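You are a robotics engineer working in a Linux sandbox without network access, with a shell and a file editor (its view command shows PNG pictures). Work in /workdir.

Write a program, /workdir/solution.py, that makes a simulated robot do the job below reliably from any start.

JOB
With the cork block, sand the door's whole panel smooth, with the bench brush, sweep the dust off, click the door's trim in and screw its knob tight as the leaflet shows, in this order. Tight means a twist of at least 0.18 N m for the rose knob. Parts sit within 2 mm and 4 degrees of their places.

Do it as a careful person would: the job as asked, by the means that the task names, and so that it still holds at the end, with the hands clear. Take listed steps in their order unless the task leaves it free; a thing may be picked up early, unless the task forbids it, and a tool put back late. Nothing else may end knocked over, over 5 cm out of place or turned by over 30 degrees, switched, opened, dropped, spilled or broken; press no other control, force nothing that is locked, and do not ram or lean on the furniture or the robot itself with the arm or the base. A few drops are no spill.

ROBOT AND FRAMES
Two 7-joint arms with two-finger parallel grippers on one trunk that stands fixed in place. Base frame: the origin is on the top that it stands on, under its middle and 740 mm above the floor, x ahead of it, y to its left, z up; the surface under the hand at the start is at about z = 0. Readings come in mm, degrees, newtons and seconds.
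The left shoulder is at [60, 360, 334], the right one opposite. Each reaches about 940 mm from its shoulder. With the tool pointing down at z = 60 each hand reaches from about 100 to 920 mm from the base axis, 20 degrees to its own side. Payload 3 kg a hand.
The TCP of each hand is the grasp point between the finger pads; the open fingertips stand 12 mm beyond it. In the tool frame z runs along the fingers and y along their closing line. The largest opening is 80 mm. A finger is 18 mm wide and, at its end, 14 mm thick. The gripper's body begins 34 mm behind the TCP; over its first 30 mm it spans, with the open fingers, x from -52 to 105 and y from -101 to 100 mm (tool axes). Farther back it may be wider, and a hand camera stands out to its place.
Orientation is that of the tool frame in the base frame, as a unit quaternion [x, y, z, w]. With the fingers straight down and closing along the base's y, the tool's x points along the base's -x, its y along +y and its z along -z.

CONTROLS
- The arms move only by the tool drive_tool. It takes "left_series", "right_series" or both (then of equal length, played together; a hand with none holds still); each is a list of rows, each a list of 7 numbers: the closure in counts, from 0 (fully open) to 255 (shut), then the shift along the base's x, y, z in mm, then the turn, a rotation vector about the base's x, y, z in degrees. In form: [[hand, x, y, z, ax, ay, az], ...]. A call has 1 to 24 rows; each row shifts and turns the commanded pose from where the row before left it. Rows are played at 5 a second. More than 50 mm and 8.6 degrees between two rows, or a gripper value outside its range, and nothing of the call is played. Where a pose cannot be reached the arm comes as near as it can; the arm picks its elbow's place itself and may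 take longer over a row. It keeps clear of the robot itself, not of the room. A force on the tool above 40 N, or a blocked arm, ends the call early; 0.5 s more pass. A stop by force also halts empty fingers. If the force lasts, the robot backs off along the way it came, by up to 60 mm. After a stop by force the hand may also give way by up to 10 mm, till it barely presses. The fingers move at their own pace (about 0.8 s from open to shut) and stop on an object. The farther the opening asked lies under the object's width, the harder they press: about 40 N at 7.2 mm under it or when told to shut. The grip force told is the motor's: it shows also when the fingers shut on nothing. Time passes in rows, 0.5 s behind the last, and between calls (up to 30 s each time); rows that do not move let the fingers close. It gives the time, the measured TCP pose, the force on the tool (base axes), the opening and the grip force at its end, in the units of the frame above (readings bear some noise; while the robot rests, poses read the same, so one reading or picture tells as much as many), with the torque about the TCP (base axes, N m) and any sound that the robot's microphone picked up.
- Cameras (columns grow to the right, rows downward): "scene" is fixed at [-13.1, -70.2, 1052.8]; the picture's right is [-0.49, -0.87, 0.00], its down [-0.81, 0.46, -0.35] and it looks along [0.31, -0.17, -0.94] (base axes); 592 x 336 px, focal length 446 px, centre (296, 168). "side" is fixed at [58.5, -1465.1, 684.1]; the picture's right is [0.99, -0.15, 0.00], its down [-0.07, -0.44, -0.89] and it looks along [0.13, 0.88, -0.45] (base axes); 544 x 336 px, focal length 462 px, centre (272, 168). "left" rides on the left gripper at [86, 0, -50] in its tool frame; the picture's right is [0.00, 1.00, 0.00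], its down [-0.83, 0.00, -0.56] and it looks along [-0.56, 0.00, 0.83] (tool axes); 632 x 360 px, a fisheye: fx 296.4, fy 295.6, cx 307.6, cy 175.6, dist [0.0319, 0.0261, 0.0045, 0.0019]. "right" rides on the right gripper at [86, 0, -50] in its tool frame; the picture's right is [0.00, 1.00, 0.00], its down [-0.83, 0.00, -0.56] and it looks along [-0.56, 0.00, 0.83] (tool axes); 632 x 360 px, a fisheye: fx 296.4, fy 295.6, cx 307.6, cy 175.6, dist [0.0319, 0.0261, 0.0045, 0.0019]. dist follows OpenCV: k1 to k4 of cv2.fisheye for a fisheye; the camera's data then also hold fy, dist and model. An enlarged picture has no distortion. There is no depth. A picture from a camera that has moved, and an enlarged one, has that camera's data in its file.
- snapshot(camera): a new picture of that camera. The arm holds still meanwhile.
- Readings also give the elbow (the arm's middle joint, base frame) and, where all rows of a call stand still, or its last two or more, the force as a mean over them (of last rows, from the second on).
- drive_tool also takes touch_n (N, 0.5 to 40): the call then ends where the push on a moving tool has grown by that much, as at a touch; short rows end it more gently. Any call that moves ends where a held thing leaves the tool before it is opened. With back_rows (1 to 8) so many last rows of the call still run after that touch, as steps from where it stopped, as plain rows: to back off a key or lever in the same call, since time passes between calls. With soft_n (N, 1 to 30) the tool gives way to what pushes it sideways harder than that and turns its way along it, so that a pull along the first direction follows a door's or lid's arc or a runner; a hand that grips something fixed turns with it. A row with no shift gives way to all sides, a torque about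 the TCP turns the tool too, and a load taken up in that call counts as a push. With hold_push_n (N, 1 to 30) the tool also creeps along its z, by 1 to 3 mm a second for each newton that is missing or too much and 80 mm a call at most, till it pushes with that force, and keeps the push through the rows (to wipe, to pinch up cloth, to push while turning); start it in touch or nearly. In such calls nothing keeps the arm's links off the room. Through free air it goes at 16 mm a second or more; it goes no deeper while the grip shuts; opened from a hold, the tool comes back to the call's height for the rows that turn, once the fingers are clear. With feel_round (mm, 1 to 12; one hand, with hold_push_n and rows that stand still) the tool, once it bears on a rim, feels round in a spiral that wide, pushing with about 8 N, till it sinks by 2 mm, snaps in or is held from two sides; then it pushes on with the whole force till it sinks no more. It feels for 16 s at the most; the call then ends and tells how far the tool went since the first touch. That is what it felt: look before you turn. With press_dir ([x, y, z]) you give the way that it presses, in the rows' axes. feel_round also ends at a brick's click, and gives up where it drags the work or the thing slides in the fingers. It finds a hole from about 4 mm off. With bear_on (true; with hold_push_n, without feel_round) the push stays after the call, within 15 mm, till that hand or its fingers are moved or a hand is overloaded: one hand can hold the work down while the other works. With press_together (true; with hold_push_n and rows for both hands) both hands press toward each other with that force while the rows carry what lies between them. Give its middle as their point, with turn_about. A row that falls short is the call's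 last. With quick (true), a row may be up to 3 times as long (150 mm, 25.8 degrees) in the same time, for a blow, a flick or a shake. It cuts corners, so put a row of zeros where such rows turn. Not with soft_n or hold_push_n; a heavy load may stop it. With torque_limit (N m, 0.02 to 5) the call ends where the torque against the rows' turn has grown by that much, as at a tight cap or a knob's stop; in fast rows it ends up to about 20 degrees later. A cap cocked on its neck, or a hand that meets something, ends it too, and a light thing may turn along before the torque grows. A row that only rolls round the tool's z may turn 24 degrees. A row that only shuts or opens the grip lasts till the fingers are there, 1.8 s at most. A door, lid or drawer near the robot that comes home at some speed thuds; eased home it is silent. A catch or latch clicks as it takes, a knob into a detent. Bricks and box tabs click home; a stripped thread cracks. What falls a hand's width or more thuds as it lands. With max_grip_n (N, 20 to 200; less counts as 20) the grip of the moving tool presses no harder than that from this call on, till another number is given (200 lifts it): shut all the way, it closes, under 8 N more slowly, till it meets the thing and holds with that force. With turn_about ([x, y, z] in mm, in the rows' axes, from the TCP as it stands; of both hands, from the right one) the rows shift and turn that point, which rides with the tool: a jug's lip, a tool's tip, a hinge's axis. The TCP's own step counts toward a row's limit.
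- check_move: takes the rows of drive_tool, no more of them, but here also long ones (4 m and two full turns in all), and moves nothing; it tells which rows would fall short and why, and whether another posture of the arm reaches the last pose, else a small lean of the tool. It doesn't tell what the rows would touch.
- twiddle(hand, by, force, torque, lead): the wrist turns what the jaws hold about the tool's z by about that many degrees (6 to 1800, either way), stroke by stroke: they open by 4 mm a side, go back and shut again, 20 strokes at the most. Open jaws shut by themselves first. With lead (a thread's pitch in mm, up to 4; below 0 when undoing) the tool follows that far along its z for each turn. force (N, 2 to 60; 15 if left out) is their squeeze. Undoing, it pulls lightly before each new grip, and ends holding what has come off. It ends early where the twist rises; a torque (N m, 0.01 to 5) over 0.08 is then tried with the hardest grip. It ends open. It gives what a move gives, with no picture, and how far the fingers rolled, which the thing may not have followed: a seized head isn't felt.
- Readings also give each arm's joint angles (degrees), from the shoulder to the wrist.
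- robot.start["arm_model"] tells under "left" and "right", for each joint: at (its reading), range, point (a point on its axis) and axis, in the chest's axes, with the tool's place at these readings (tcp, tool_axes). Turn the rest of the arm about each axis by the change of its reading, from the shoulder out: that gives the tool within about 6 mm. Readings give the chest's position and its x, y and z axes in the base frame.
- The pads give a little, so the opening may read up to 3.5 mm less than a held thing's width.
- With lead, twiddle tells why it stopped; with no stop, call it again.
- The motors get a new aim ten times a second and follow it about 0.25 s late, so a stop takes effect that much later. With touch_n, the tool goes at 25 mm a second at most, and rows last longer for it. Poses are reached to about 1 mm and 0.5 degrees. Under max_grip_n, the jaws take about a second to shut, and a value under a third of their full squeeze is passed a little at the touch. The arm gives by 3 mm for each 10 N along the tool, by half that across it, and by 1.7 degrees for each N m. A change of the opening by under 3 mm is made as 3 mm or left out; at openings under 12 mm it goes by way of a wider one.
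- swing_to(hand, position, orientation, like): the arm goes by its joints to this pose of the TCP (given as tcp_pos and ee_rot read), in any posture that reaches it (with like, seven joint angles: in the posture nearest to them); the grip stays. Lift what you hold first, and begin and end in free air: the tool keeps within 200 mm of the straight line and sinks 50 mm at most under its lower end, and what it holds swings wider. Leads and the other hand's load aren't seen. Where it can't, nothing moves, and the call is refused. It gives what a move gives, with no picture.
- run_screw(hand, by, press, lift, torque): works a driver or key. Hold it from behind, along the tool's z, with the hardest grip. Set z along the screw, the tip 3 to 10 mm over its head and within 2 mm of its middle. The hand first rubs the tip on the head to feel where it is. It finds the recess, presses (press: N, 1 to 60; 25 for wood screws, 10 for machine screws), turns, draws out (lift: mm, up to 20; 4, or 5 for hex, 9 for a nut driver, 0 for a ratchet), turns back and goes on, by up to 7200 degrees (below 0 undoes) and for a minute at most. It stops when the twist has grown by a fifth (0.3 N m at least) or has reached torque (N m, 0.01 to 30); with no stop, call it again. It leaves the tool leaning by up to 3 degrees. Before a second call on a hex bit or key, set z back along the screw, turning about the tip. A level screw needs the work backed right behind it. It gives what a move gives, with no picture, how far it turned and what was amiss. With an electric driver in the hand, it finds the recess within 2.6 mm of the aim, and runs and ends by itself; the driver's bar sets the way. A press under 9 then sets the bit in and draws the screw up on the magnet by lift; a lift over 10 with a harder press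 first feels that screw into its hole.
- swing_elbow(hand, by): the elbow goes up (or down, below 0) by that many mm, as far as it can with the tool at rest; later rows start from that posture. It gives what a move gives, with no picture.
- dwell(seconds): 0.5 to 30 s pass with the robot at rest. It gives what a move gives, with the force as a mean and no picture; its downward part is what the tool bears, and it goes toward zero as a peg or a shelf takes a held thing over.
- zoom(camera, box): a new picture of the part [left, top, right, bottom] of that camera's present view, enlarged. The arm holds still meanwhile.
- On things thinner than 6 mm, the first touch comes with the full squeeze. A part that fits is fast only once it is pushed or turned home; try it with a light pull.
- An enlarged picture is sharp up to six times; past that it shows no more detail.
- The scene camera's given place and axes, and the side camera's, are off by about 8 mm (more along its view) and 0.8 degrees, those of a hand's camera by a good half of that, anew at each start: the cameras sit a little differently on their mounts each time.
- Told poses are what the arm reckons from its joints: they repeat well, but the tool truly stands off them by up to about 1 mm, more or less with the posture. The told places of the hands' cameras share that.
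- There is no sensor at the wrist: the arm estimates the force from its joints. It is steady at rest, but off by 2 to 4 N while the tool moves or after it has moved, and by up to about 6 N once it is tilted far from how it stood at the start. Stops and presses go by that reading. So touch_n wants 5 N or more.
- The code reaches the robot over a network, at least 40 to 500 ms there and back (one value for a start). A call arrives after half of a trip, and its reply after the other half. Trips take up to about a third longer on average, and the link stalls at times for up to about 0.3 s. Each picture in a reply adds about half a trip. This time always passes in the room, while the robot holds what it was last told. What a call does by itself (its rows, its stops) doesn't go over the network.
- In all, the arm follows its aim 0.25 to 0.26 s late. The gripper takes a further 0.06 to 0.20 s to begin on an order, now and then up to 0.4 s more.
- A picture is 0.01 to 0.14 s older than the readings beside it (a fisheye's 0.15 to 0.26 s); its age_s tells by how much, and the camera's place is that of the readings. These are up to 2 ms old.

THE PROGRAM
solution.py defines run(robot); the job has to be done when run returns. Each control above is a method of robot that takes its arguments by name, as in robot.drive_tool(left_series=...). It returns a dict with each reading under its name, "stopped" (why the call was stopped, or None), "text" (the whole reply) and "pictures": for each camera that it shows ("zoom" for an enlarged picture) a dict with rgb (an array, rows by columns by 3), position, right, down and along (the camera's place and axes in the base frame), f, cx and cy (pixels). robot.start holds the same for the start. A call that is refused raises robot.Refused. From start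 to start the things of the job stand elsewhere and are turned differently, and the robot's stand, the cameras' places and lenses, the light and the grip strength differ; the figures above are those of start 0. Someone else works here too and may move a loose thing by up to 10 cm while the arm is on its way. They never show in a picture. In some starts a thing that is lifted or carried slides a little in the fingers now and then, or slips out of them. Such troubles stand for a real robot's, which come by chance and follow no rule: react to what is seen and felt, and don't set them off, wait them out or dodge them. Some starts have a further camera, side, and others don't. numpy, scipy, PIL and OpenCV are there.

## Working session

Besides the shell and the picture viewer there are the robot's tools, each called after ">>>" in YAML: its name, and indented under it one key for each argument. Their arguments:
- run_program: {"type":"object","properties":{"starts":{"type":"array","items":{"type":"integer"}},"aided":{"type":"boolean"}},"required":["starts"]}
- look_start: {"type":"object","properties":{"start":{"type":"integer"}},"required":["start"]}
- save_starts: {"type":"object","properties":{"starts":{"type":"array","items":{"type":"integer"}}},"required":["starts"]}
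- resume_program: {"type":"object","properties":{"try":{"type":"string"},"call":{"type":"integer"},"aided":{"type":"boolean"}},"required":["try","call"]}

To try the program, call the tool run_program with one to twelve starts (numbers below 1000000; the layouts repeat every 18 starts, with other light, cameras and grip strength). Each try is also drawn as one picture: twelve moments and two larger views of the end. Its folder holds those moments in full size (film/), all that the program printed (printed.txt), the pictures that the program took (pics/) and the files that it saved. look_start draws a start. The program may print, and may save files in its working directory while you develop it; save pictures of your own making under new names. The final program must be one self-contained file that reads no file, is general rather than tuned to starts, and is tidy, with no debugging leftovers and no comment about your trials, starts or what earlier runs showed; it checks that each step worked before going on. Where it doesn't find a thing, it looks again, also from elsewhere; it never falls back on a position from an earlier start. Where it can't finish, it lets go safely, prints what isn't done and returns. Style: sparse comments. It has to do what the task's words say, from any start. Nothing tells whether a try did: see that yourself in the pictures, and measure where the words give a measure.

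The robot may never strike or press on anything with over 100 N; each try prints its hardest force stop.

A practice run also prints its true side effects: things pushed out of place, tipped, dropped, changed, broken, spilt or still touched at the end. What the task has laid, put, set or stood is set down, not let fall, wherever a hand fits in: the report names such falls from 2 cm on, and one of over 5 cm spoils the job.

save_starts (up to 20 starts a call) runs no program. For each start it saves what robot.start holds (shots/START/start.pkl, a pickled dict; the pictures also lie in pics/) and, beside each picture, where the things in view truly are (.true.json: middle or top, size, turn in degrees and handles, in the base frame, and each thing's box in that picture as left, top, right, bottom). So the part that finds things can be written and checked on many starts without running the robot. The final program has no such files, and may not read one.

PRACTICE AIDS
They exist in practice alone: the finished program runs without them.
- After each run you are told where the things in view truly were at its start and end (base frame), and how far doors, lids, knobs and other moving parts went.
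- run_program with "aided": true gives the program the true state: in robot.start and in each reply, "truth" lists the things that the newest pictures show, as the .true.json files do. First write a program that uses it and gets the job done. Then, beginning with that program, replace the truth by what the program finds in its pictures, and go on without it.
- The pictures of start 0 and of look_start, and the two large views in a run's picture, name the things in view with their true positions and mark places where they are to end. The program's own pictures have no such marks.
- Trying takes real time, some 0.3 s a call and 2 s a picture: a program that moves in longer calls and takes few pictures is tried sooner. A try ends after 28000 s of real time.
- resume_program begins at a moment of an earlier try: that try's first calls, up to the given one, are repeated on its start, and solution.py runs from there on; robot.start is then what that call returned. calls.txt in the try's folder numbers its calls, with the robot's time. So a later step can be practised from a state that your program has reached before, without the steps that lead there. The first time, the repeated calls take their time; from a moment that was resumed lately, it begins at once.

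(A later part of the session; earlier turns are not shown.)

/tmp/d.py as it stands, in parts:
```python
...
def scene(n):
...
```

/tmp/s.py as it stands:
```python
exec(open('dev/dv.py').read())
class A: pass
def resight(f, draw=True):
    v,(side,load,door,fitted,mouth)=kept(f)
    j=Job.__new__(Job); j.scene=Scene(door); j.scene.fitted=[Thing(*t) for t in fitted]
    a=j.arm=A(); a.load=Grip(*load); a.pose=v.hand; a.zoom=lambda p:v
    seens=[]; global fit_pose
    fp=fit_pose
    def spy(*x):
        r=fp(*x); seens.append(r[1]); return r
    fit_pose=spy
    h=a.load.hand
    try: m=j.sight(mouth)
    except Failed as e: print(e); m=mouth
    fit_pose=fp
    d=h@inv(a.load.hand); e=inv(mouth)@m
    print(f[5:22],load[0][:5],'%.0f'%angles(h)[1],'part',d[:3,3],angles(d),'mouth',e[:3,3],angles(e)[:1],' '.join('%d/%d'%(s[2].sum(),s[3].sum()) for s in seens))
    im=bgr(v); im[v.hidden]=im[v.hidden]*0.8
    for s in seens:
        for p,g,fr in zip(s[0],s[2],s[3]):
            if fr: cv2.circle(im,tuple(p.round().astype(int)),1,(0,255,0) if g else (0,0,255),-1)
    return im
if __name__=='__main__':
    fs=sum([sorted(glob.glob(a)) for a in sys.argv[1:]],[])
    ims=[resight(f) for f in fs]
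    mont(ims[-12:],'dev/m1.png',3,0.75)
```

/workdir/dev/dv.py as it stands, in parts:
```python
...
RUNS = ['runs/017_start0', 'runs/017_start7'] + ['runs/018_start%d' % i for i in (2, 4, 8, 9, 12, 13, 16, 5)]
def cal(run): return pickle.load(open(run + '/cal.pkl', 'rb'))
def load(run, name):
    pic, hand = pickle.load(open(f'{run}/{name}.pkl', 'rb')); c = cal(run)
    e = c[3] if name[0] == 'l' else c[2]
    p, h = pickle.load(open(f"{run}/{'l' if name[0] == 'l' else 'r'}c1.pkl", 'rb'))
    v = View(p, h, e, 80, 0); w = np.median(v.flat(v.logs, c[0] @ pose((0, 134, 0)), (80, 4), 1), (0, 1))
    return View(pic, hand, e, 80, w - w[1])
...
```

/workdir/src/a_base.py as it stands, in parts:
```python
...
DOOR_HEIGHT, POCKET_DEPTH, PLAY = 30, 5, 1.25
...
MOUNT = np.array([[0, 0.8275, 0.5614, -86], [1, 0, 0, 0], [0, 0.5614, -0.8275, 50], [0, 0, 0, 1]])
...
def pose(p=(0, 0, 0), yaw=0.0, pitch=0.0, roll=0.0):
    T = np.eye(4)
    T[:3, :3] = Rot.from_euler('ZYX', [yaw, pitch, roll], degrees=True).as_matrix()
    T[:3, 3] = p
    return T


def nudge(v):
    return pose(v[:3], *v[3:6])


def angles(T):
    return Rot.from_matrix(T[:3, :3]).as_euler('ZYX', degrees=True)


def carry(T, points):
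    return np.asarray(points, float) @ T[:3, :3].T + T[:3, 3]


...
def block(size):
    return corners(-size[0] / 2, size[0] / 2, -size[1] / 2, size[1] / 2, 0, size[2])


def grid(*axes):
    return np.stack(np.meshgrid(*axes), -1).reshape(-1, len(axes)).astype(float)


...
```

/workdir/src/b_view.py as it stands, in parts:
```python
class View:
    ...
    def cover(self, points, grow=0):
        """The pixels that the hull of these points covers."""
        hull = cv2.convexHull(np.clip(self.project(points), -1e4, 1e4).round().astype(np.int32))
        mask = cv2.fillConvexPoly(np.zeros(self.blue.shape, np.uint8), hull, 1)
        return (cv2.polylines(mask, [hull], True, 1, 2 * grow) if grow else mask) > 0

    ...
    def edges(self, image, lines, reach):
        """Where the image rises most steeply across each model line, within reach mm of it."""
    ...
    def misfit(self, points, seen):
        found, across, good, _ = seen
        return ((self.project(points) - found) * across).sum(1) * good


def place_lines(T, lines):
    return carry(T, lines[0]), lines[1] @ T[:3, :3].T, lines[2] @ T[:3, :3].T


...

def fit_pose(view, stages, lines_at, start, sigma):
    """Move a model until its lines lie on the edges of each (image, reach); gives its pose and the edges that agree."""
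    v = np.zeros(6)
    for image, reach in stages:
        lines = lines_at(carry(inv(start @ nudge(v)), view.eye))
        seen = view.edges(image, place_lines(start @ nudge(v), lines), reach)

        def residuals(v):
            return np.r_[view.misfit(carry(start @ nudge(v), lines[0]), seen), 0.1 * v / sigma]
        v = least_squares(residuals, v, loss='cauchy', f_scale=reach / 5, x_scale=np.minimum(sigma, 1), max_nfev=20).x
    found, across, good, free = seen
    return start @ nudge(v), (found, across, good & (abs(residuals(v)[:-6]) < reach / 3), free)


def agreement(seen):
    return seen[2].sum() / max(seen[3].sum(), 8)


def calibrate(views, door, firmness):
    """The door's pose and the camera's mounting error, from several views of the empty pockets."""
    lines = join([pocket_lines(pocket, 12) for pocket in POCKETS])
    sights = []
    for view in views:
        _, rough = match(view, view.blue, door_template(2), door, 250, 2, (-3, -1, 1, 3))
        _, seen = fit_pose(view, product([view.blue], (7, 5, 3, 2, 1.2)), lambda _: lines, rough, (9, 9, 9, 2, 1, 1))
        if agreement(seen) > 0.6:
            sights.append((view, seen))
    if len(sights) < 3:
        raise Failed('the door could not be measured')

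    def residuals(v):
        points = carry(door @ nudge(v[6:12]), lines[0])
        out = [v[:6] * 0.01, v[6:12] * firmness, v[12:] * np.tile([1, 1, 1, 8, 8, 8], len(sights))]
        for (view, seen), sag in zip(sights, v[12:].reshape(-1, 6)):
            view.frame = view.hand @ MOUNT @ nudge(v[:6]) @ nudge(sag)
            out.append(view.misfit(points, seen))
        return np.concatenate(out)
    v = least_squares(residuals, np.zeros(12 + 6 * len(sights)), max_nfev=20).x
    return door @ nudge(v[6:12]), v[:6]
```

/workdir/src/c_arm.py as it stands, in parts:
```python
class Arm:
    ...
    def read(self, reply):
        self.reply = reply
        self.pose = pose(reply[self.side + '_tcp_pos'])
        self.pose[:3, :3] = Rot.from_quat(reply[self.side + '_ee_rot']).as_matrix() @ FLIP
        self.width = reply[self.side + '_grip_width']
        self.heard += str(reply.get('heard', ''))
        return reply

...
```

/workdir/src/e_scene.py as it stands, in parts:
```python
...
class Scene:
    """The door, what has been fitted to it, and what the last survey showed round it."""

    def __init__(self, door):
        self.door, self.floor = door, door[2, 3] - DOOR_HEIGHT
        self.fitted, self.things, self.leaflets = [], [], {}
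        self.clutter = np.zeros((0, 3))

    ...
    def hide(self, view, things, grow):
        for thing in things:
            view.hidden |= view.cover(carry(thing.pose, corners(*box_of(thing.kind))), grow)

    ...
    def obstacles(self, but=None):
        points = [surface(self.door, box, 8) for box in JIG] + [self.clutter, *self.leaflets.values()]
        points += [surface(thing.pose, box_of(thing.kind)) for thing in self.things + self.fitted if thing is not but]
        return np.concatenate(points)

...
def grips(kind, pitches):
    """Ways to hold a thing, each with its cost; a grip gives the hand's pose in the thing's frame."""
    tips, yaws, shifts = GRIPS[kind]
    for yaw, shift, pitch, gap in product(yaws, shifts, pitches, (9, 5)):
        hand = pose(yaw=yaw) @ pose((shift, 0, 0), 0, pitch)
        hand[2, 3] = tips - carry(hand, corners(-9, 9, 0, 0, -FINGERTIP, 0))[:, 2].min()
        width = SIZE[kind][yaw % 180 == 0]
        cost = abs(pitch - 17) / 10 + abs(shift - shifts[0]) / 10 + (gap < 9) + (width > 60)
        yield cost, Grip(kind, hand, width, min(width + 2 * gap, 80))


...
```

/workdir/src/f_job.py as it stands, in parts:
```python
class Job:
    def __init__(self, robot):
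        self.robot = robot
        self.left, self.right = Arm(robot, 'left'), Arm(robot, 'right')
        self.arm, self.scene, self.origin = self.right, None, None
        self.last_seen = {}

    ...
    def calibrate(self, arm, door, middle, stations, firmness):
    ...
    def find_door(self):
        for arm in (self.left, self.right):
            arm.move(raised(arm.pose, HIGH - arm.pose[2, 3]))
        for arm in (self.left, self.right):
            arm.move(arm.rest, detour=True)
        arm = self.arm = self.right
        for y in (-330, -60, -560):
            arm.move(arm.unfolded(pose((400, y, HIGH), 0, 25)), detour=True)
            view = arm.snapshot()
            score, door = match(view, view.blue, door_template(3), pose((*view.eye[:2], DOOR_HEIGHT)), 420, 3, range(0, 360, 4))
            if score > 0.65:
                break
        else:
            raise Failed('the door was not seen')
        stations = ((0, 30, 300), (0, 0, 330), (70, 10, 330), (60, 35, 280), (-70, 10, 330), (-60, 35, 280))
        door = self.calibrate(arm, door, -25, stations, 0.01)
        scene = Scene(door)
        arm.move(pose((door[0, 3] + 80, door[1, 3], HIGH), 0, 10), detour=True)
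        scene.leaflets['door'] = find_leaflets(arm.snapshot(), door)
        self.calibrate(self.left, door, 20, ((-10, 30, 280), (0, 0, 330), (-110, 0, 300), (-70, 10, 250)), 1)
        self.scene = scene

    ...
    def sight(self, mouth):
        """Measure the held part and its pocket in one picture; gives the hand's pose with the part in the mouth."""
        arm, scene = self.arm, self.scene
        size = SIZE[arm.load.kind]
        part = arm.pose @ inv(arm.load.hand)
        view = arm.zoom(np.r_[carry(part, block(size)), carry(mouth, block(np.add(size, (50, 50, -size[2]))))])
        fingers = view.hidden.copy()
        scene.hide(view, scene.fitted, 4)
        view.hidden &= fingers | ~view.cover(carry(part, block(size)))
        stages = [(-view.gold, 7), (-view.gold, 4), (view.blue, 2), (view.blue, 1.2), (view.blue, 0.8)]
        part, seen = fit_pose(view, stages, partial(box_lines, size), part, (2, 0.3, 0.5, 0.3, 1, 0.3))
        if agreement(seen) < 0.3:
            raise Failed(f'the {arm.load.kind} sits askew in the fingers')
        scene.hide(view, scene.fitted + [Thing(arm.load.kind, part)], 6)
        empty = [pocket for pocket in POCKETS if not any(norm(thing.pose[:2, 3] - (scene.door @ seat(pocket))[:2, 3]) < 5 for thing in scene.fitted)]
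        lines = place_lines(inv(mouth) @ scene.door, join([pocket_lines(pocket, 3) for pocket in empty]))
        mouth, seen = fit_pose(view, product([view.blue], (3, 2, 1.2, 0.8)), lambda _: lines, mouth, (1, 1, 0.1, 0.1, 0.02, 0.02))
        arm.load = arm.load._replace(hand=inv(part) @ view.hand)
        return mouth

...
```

View /workdir/dev/m1.png

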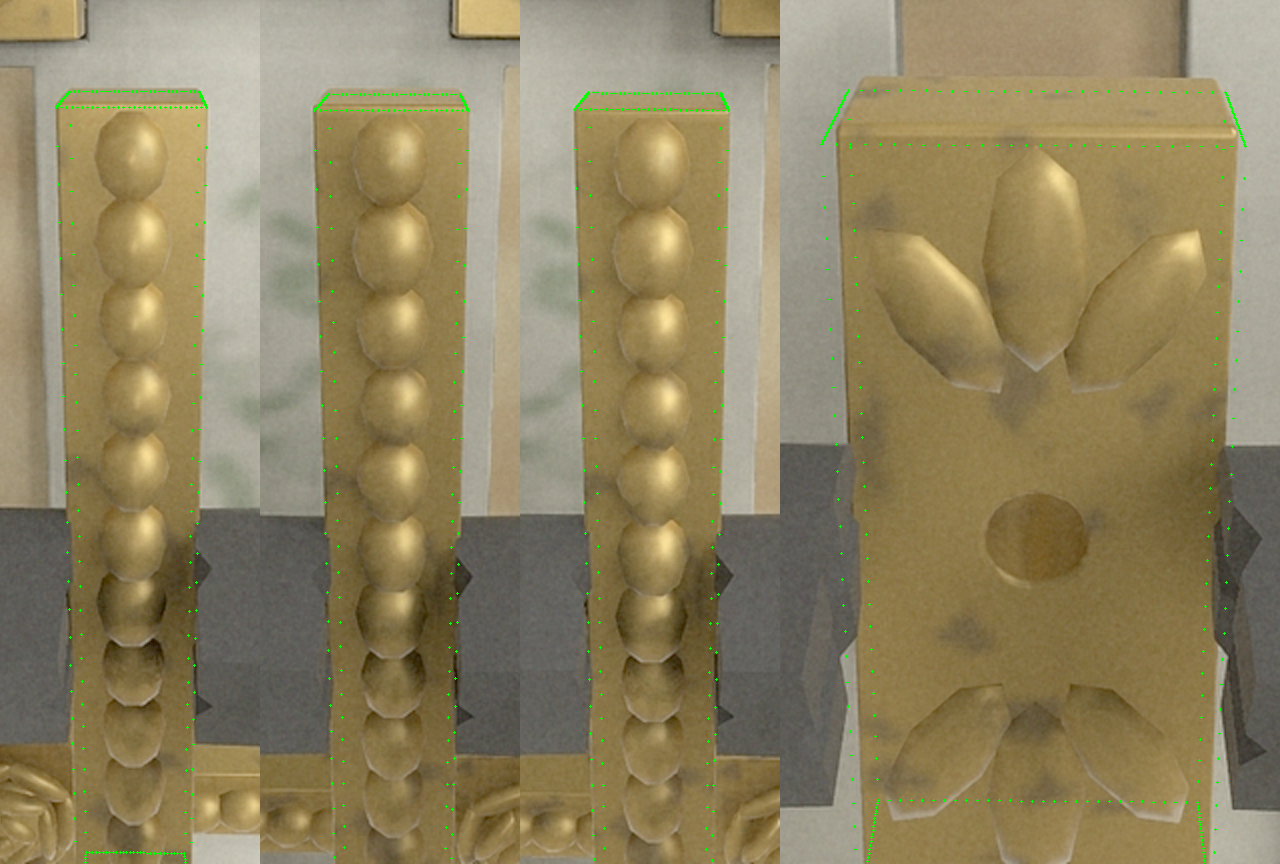

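```bash
cd /workdir; python3 - <<'E'
s=open('src/b_view.py').read()
a=s.index("def fit_pose"); b=s.index("def agreement")
s=s[:a]+'''def fit_pose(view, stages, lines_at, start, sigma):
    """Move a model until its lines lie on the edges of each (image, reach); gives its pose and the edges that agree."""
    v = np.zeros(6)
    for image, reach in stages:
        lines = lines_at(carry(inv(start @ nudge(v)), view.eye))
        seen = view.edges(image, place_lines(start @ nudge(v), lines), reach)

        def residuals(v):
            off = view.misfit(carry(start @ nudge(v), lines[0]), seen) * 5 / reach
            return np.r_[np.sign(off) * np.sqrt(np.log1p(off ** 2)), 2 * v / sigma]
        v = least_squares(residuals, v, x_scale=np.minimum(sigma, 1), max_nfev=20).x
    found, across, good, free = seen
    return start @ nudge(v), (found, across, good & (abs(residuals(v)[:-6]) < 1.15), free)


'''+s[b:]
s=s.replace("rough, (9, 9, 9, 2, 1, 1))","rough, (30, 30, 30, 5, 3, 3))")
s=s.replace("v[6:12] * firmness,","v[6:12] * np.maximum(firmness, (0, 0, 3, 0, 3, 3)),")
open('src/b_view.py','w').write(s)

s=open('src/e_scene.py').read()
s=s.replace('''    def __init__(self, door):
        self.door, self.floor = door, door[2, 3] - DOOR_HEIGHT
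''','''    def __init__(self, door, shoulders):
        self.door, self.floor = door, door[2, 3] - DOOR_HEIGHT
        turn, z = grid(np.radians(np.arange(-120, 121, 7)), np.arange(0, 450, 15)).T
        column = np.c_[np.where(z < 250, 103, 125)[:, None] * np.c_[np.cos(turn), np.sin(turn)], z]
        self.columns = [column + shoulder * (1, 1, 0) for shoulder in shoulders]
''')
s=s.replace("+ [self.clutter, *self.leaflets.values()]","+ [self.clutter, *self.leaflets.values(), *self.columns]")
s=s.replace("cost = abs(pitch - 17) / 10 +","cost = abs(pitch - 17) / 10 + 3 * (pitch > 30) +")
open('src/e_scene.py','w').write(s)

s=open('src/f_job.py').read()
s=s.replace("scene = Scene(door)","scene = Scene(door, [self.left.shoulder, self.right.shoulder])")
s=s.replace("(0, 0, 330), (-110, 0, 300)","(-30, 10, 330), (-110, 0, 300)")
s=s.replace('''        fingers = view.hidden.copy()
        scene.hide(view, scene.fitted, 4)
        view.hidden &= fingers | ~view.cover(carry(part, block(size)))
''','''        scene.hide(view, scene.fitted, 4)
''')
s=s.replace("part, (2, 0.3, 0.5, 0.3, 1, 0.3))","part, (2, 0.5, 3, 0.7, 1, 0.3))").replace("mouth, (1, 1, 0.1, 0.1, 0.02, 0.02))","mouth, (2, 2, 0.3, 0.2, 0.05, 0.05))")
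open('src/f_job.py','w').write(s)
E
sed -i 's/Scene(door)/Scene(door,[np.array([60,360,334.]),np.array([60,-360,334.])])/' /tmp/s.py; python3 /tmp/s.py 'runs/020_start0/*_sight.pkl'
cat > /tmp/c.py <<'E'
exec(open('dev/dv.py').read())
for r in RUNS:
    d=cal(r)[0]
    vs=[load(r,'rc%d'%i) for i in range(1,7)]
    for v in vs: v.frame=v.hand@MOUNT; v.eye=v.frame[:3,3]
    door,e=calibrate(vs,pose((*d[:2,3]+(2,-2),30),1),0.01); print(r,door[:3,3],angles(door),e,'old',d[:3,3],cal(r)[2])
E
python3 /tmp/c.py; python3 /tmp/b.py 2>&1 | tail -3 | cut -c1-200
```

```text
020_start0/022_si rose 35 part [0.14 0.04 0.11] [-0.03  0.01 -0.01] mouth [ 0.44 -0.51 -0.01] [0.11] 36/37 27/27
020_start0/025_si rose 35 part [-0.12  0.05  0.3 ] [ 0.13 -0.02 -0.02] mouth [ 0.38 -0.48 -0.05] [0.11] 34/36 27/27
020_start0/028_si rose 20 part [-0.17  0.03  0.67] [-0.45  0.03  0.08] mouth [ 0.67 -0.23 -0.02] [-0.02] 48/56 78/79
020_start0/031_si rose 20 part [-0.13  0.16  0.58] [-0.01  0.13 -0.05] mouth [-0.57 -0.21 -0.06] [-0.05] 38/56 59/75
020_start0/034_si rose 20 part [-0.04  0.22  0.55] [-0.1   0.16 -0.05] mouth [-0.43  0.32 -0.08] [0.16] 41/56 61/72
020_start0/037_si rose 20 part [-0.09  0.15  0.42] [-0.26  0.28 -0.05] mouth [-0.44  0.22  0.03] [-0.01] 42/56 57/76
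020_start0/040_si long  20 part [-0.02 -0.12  0.32] [0.19 0.22 0.01] mouth [ 0.41  0.57 -0.05] [0.19] 56/56 110/118
020_start0/045_si long  0 part [ 0.31 -0.17  0.46] [-0.03 -0.23  0.05] mouth [-0.15  0.67  0.02] [0.2] 51/81 63/63
020_start0/048_si short 20 part [-0.4   0.02  0.34] [ 0.05  0.22 -0.03] mouth [ 0.48 -0.23  0.13] [-0.05] 55/55 113/114
020_start0/053_si short 20 part [-0.7   0.06  0.73] [ 0.07  0.42 -0.03] mouth [0.01 0.02 0.  ] [-0.] 52/53 53/58
020_start0/056_si short 20 part [-0.17  0.05  0.68] [ 0.03  0.3  -0.02] mouth [ 0.08  0.08 -0.03] [-0.02] 51/53 51/56
020_start0/059_si plate 20 part [ 0.86  0.05 -3.46] [-0.08 -1.07 -0.01] mouth [ 0.69 -0.48 -0.01] [-0.] 51/69 18/18
runs/017_start0 [ 334.91 -283.31   30.  ] [-0.11  0.03  0.02] [ 2.08 -3.65 10.04 -0.25 -0.23  0.07] old [ 334.91 -283.31   30.03] [ 2.08 -3.64 10.01 -0.25 -0.23  0.07]
runs/017_start7 [ 334.26 -283.97   29.97] [ 0.07  0.07 -0.13] [-1.39  1.17  4.46 -0.43 -0.01 -0.24] old [ 334.26 -284.     28.97] [-1.36  0.94  5.4  -0.43 -0.01 -0.24]
runs/018_start2 [ 335.16 -283.81   29.98] [-0.02 -0.03 -0.01] [ 1.82 -1.13  3.35 -0.04  0.06  0.61] old [ 335.17 -283.81   29.22] [ 1.82 -1.31  4.07 -0.03  0.06  0.61]
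runs/018_start4 [ 334.7  -283.86   30.  ] [ 0.01  0.04 -0.05] [-1.15  1.54 -6.99 -0.12  0.08  0.02] old [ 334.69 -283.87   29.98] [-1.15  1.57 -6.97 -0.13  0.08  0.03]
runs/018_start8 [ 334.91 -284.02   30.  ] [ 0.2  -0.07 -0.1 ] [-1.69  4.67 -1.27  0.01 -0.58 -0.09] old [ 334.92 -284.04   29.93] [-1.67  4.65 -1.2   0.01 -0.59 -0.09]
runs/018_start9 [ 334.8  -284.38   29.99] [-0.02  0.02 -0.08] [-5.05  3.72 -0.39  0.56  0.08  0.25] old [ 334.81 -284.39   29.53] [-5.01  3.63  0.04  0.57  0.07  0.25]
runs/018_start12 [ 335.16 -283.53   29.97] [ 0.17 -0.05 -0.05] [-0.36  0.16  7.39 -0.06  0.14 -0.04] old [ 335.16 -283.54   29.16] [-0.41 -0.05  8.16 -0.07  0.15 -0.05]
runs/018_start13 [ 334.77 -283.99   29.97] [-0.05  0.07 -0.  ] [-0.38 -1.9   5.65  0.33  0.07 -0.17] old [ 334.77 -283.99   28.96] [-0.38 -2.13  6.6   0.34  0.07 -0.16]
runs/018_start16 [ 334.77 -284.07   29.99] [ 0.04  0.06 -0.08] [ 2.74 -2.21 -0.38  0.18  0.18  0.28] old [ 334.76 -284.08   29.6 ] [ 2.73 -2.29 -0.02  0.17  0.18  0.28]
runs/018_start5 [ 334.45 -283.76   29.99] [-0.09  0.08 -0.01] [ 3.22 -0.54 -4.6  -0.09  0.2  -0.06] old [ 334.45 -283.76   29.54] [ 3.23 -0.64 -4.18 -0.09  0.2  -0.06]
    v.hidden|=v.cover(carry(door,corners(*JIG,-30,0)),3)
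                                 ~~~~~~~^^^^^^^^^^^^
TypeError: corners() missing 1 required positional argument: 'z1'
```

```bash
cd /workdir; ls; ls src dev runs | head -80; wc -l src/*.py; cat dev/build.sh
```

```text
dev
pics
runs
shots
solution.py
src
start0
dev:
ba.npy
ba.py
build.sh
dv.py
kin.py
lib0.py
m1.png
m2.png
meas.py
mont.py
tail.py
vis.py

runs:
002_start0
003_start0
004_start0
005_start0
006_start0
007_start0
008_start0
009_start0
010_start0
011_start0
012_start0
013_start0
014_start0
015_start0
016_start0
016_start7
017_start0
017_start7
018_start12
018_start13
018_start16
018_start2
018_start4
018_start5
018_start8
018_start9
019_start0
020_start0

src:
a_base.py
b_view.py
c_arm.py
d_things.py
e_scene.py
f_job.py
   97 src/a_base.py
  168 src/b_view.py
  109 src/c_arm.py
  126 src/d_things.py
  117 src/e_scene.py
  279 src/f_job.py
  896 total
#!/bin/bash
cd /workdir; cat src/[a-y]_*.py "$@" > solution.py; python3 -c "import ast;ast.parse(open('solution.py').read())"
```

```bash
cd /workdir; cat src/a_base.py src/b_view.py
```

```text
"""Sand and sweep the door's panel, click its trim in and screw its knob on.

Poses are 4x4 matrices in the base frame (mm, degrees). A hand's frame has its origin at the TCP,
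z up out of the wrist, y along the closing line and x pointing away from the hand's camera.
"""
from collections import namedtuple
from functools import partial
from itertools import product

import cv2
import numpy as np
from numpy.linalg import inv, norm
from scipy.ndimage import gaussian_filter1d, map_coordinates
from scipy.optimize import least_squares
from scipy.spatial.transform import Rotation as Rot

# Length, width and height of each kind of thing; its frame lies in the middle of its underside.
SIZE = {'rose': (30, 30, 12), 'long strip': (184, 14, 12), 'short strip': (108, 14, 12), 'plate': (66, 28, 10),
        'cork block': (96, 54, 40), 'brush': (104, 36, 50), 'knob': (31, 31, 50), 'holder': (56, 56, 26)}
TRIM = ('rose', 'long strip', 'short strip', 'plate')
TOOLS = ('cork block', 'brush')
RELIEF = {'rose': 8, 'long strip': 4, 'short strip': 4, 'plate': 1}
HEAD_RADIUS, HEAD_HEIGHT, STUD_RADIUS, STUD_LENGTH = 15.5, 39, 2.5, 18
# The door's frame lies on the middle of its panel; the knob's end is towards -y.
DOOR, PANEL, HOLE = (-105, 105, -196, 144), (52.5, 90), (0, -163)
JIG = [(-120, 120, -224, 172, -30, -18), (-90, 90, -221, 169, -18, -6), (*DOOR, -18, 0)]
DOOR_HEIGHT, POCKET_DEPTH, PLAY = 30, 5, 1.25
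POCKETS = ([('rose', x, y, 0) for y in (-112, 112) for x in (-74, 74)]
           + [('long strip', x, 0, -90) for x in (-74, 74)]
           + [('short strip', 0, y, 0) for y in (-112, 112)] + [('plate', *HOLE, 0)])
FLIP = np.diag([-1.0, 1.0, -1.0])
MOUNT = np.array([[0, 0.8275, 0.5614, -86], [1, 0, 0, 0], [0, 0.5614, -0.8275, 50], [0, 0, 0, 1]])
FINGERTIP = 12
HAND_BOXES = [(-20, 20, -103, 103, 34, 125), (20, 54, -18, 18, 46, 88), (-108, -20, -15, 15, 50, 100),
              (-50, 50, -90, 90, 115, 160), (-50, 50, -50, 50, 160, 290)]
FOLDED, STRETCHED = 232, 680
HIGH, CLOSE_UP = 360, 110

Thing = namedtuple('Thing', 'kind pose')


class Failed(Exception):
    """A step could not be done."""


def pose(p=(0, 0, 0), yaw=0.0, pitch=0.0, roll=0.0):
    T = np.eye(4)
    T[:3, :3] = Rot.from_euler('ZYX', [yaw, pitch, roll], degrees=True).as_matrix()
    T[:3, 3] = p
    return T


def nudge(v):
    return pose(v[:3], *v[3:6])


def angles(T):
    return Rot.from_matrix(T[:3, :3]).as_euler('ZYX', degrees=True)


def carry(T, points):
    return np.asarray(points, float) @ T[:3, :3].T + T[:3, 3]


def raised(T, dz):
    return pose((0, 0, dz)) @ T


def wrap(angle, period=360):
    return (angle + period / 2) % period - period / 2


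def corners(x0, x1, y0, y1, z0, z1):
    return np.array(list(product((x0, x1), (y0, y1), (z0, z1))), float)


def seat(pocket):
    """Frame of a pocket's mouth in the door's frame."""
    return pose((pocket[1], pocket[2], 0), pocket[3])


def box_of(kind):
    length, width, height = SIZE[kind]
    return -length / 2, length / 2, -width / 2, width / 2, 0, height + RELIEF.get(kind, 0)


def block(size):
    return corners(-size[0] / 2, size[0] / 2, -size[1] / 2, size[1] / 2, 0, size[2])


def grid(*axes):
    return np.stack(np.meshgrid(*axes), -1).reshape(-1, len(axes)).astype(float)


def finger_boxes(width):
    return [(-x, x, *sorted((side * (width / 2 + near), side * (width / 2 + far))), low, high) for side in (-1, 1)
            for x, near, far, low, high in ((9, 0, 14, -FINGERTIP, 8), (11, 2, 20, 8, 16), (11, 7, 26, 16, 35))]


class View:
    """A picture from a hand's camera, with the mounting error of that camera taken out."""

    def __init__(self, picture, hand, error, width, white):
        self.picture, self.rgb, self.hand = picture, picture['rgb'], hand.copy()
        axes = np.stack([picture[k] for k in ('right', 'down', 'along')], 1)
        self.hand[:3, :3] = Rot.from_matrix(axes @ MOUNT[:3, :3].T).as_matrix()
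        self.frame = self.hand @ MOUNT @ nudge(error)
        self.eye = self.frame[:3, 3]
        self.blue = self.rgb[..., 2].astype(np.float32)
        self.logs = np.log(cv2.GaussianBlur(self.rgb.astype(np.float32), (0, 0), 1) + 4) - np.float32(white)
        red, self.light, blue = np.moveaxis(self.logs, -1, 0)
        # Bench and door have no yellowness; gold has much of it and the pink knob less than none.
        self.yellow, self.warm = 2 * self.light - red - blue, red - blue
        self.gold = np.clip(self.yellow, 0, 0.5) * 2 * (red > self.light)
        self.hidden = np.zeros(self.blue.shape, bool)
        for box in finger_boxes(width) + [(-20, 20, -103, 103, 34, 50)]:
            self.hidden |= self.cover(carry(self.hand, corners(*box)), 6)

    def project(self, points):
        c = self.picture
        x, y, z = np.moveaxis(carry(inv(self.frame), points), -1, 0)
        if 'dist' in c:
            r = np.hypot(x, y) + 1e-9
            t = np.arctan2(r, z)
            scale = t * np.polyval([*c['dist'][::-1], 1], t * t) / r
        else:
            scale = 1 / np.maximum(z, 1e-3)
        return np.stack([c['cx'] + c['f'] * scale * x, c['cy'] + c.get('fy', c['f']) * scale * y], -1)

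    def ground(self, uv, z):
        """Where the rays through pixels of an enlarged picture meet the height z."""
        c = self.picture
        rays = np.c_[(np.reshape(uv, (-1, 2)) - (c['cx'], c['cy'])) / c['f'], np.ones(np.size(uv) // 2)] @ self.frame[:3, :3].T
        return self.eye + rays * ((z - self.eye[2]) / rays[:, 2:])

    def cover(self, points, grow=0):
        """The pixels that the hull of these points covers."""
        hull = cv2.convexHull(np.clip(self.project(points), -1e4, 1e4).round().astype(np.int32))
        mask = cv2.fillConvexPoly(np.zeros(self.blue.shape, np.uint8), hull, 1)
        return (cv2.polylines(mask, [hull], True, 1, 2 * grow) if grow else mask) > 0

    def inside(self, uv, margin=0):
        return ((uv > margin) & (uv < np.array(self.rgb.shape[1::-1]) - 1 - margin)).all(-1)

    def flat(self, image, frame, half, step):
        """The image laid onto the xy plane of a frame; rows run along y and columns along x."""
        x, y = np.meshgrid(*[np.arange(-round(h / step), round(h / step) + 1) * step for h in half])
        uv = self.project(carry(frame, np.stack([x, y, 0 * x], -1))).astype(np.float32)
        return cv2.remap(image, uv[..., 0], uv[..., 1], cv2.INTER_LINEAR)

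    def edges(self, image, lines, reach):
        """Where the image rises most steeply across each model line, within reach mm of it."""
        points, tangents, outward = lines
        uv = self.project(points)
        along = self.project(points + tangents) - uv
        along /= norm(along, axis=1)[:, None]
        across = along[:, ::-1] * [-1, 1]
        across *= np.sign(((self.project(points + outward) - uv) * across).sum(1))[:, None]
        per_mm = self.picture['f'] / norm(points - self.eye, axis=1)
        span = np.maximum(reach * per_mm, 4)
        offsets = np.linspace(-1, 1, 61) * span[:, None]
        at = (uv[:, None, None] + offsets[..., None, None] * across[:, None, None]
              + np.arange(-3, 4)[:, None] * along[:, None, None])
        profile = map_coordinates(image, [at[..., 1], at[..., 0]], order=1).mean(2)
        slope = gaussian_filter1d(profile, 2, axis=1, order=1)
        peak = np.clip((slope * np.hamming(121)[30:91]).argmax(1), 1, 59)
        before, top, after = (slope[np.arange(len(peak)), peak + k] for k in (-1, 0, 1))
        shift = np.clip(0.5 * (before - after) / np.minimum(before - 2 * top + after, -1e-9), -1, 1)
        found = uv + across * ((peak + shift - 30) * span / 30)[:, None]
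        free = self.inside(uv, span[:, None] + 4) & (map_coordinates(self.hidden, (uv.T[::-1] + found.T[::-1]) / 2, order=0) == 0)
        good = free & (peak > 2) & (peak < 58) & (top > 0.25 * np.percentile(top * free, 90))
        return found, across / per_mm[:, None], good, free

    def misfit(self, points, seen):
        found, across, good, _ = seen
        return ((self.project(points) - found) * across).sum(1) * good


def place_lines(T, lines):
    return carry(T, lines[0]), lines[1] @ T[:3, :3].T, lines[2] @ T[:3, :3].T


def side_lines(x0, x1, y0, y1, sign, gap):
    """Points along a rectangle with its tangents and normals."""
    rows = []
    for a, b in (((x0, y0), (x1, y0)), ((x1, y0), (x1, y1)), ((x1, y1), (x0, y1)), ((x0, y1), (x0, y0))):
        a, b = np.array([*a, 0.0]), np.array([*b, 0.0])
        length = norm(b - a)
        t = (b - a) / length
        rows += [(a + s * t, t, sign * np.cross(t, (0, 0, 1))) for s in np.linspace(2.5, length - 2.5, int(length / gap) + 3)]
    return tuple(np.array(rows).transpose(1, 0, 2))


def pocket_lines(pocket, gap):
    length, width = (np.array(SIZE[pocket[0]][:2]) + PLAY) / 2
    return place_lines(seat(pocket), side_lines(-length, length, -width, width, 1, gap))


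def join(all_lines):
    return tuple(np.concatenate(column) for column in zip(*all_lines))


def match(view, image, template, frame, half, step, yaws, method=cv2.TM_CCOEFF_NORMED):
    """Best score and pose of a template on the xy plane of a frame."""
    flat = view.flat(image, frame, (half, half), step)
    middle = (len(flat) - 1) / 2
    best = (-np.inf, None)
    for yaw in yaws:
        turned = cv2.warpAffine(flat, cv2.getRotationMatrix2D((middle, middle), yaw, 1), flat.shape[::-1])
        _, score, _, at = cv2.minMaxLoc(cv2.matchTemplate(turned, template, method))
        if score > best[0]:
            x, y = (np.array(at) + (np.array(template.shape[::-1]) - 1) / 2 - middle) * step
            best = (score, frame @ pose(yaw=yaw) @ pose((x, y, 0)))
    return best


def door_template(step):
    x, y = np.meshgrid(np.arange(-120, 121, step), np.arange(-210, 211, step))
    template = ((x > DOOR[0]) & (x < DOOR[1]) & (y > DOOR[2]) & (y < DOOR[3])).astype(np.float32)
    for pocket in POCKETS:
        local = carry(inv(seat(pocket)), np.stack([x, y, 0 * x], -1))
        template[(abs(local[..., :2]) < np.array(SIZE[pocket[0]][:2]) / 2).all(-1)] = 0.3
    return template


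def fit_pose(view, stages, lines_at, start, sigma):
    """Move a model until its lines lie on the edges of each (image, reach); gives its pose and the edges that agree."""
    v = np.zeros(6)
    for image, reach in stages:
        lines = lines_at(carry(inv(start @ nudge(v)), view.eye))
        seen = view.edges(image, place_lines(start @ nudge(v), lines), reach)

        def residuals(v):
            off = view.misfit(carry(start @ nudge(v), lines[0]), seen) * 5 / reach
            return np.r_[np.sign(off) * np.sqrt(np.log1p(off ** 2)), 2 * v / sigma]
        v = least_squares(residuals, v, x_scale=np.minimum(sigma, 1), max_nfev=20).x
    found, across, good, free = seen
    return start @ nudge(v), (found, across, good & (abs(residuals(v)[:-6]) < 1.15), free)


def agreement(seen):
    return seen[2].sum() / max(seen[3].sum(), 8)


def calibrate(views, door, firmness):
    """The door's pose and the camera's mounting error, from several views of the empty pockets."""
    lines = join([pocket_lines(pocket, 12) for pocket in POCKETS])
    sights = []
    for view in views:
        _, rough = match(view, view.blue, door_template(2), door, 250, 2, (-3, -1, 1, 3))
        _, seen = fit_pose(view, product([view.blue], (7, 5, 3, 2, 1.2)), lambda _: lines, rough, (30, 30, 30, 5, 3, 3))
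        if agreement(seen) > 0.6:
            sights.append((view, seen))
    if len(sights) < 3:
        raise Failed('the door could not be measured')

    def residuals(v):
        points = carry(door @ nudge(v[6:12]), lines[0])
        out = [v[:6] * 0.01, v[6:12] * np.maximum(firmness, (0, 0, 3, 0, 3, 3)), v[12:] * np.tile([1, 1, 1, 8, 8, 8], len(sights))]
        for (view, seen), sag in zip(sights, v[12:].reshape(-1, 6)):
            view.frame = view.hand @ MOUNT @ nudge(v[:6]) @ nudge(sag)
            out.append(view.misfit(points, seen))
        return np.concatenate(out)
    v = least_squares(residuals, np.zeros(12 + 6 * len(sights)), max_nfev=20).x
    return door @ nudge(v[6:12]), v[:6]
```

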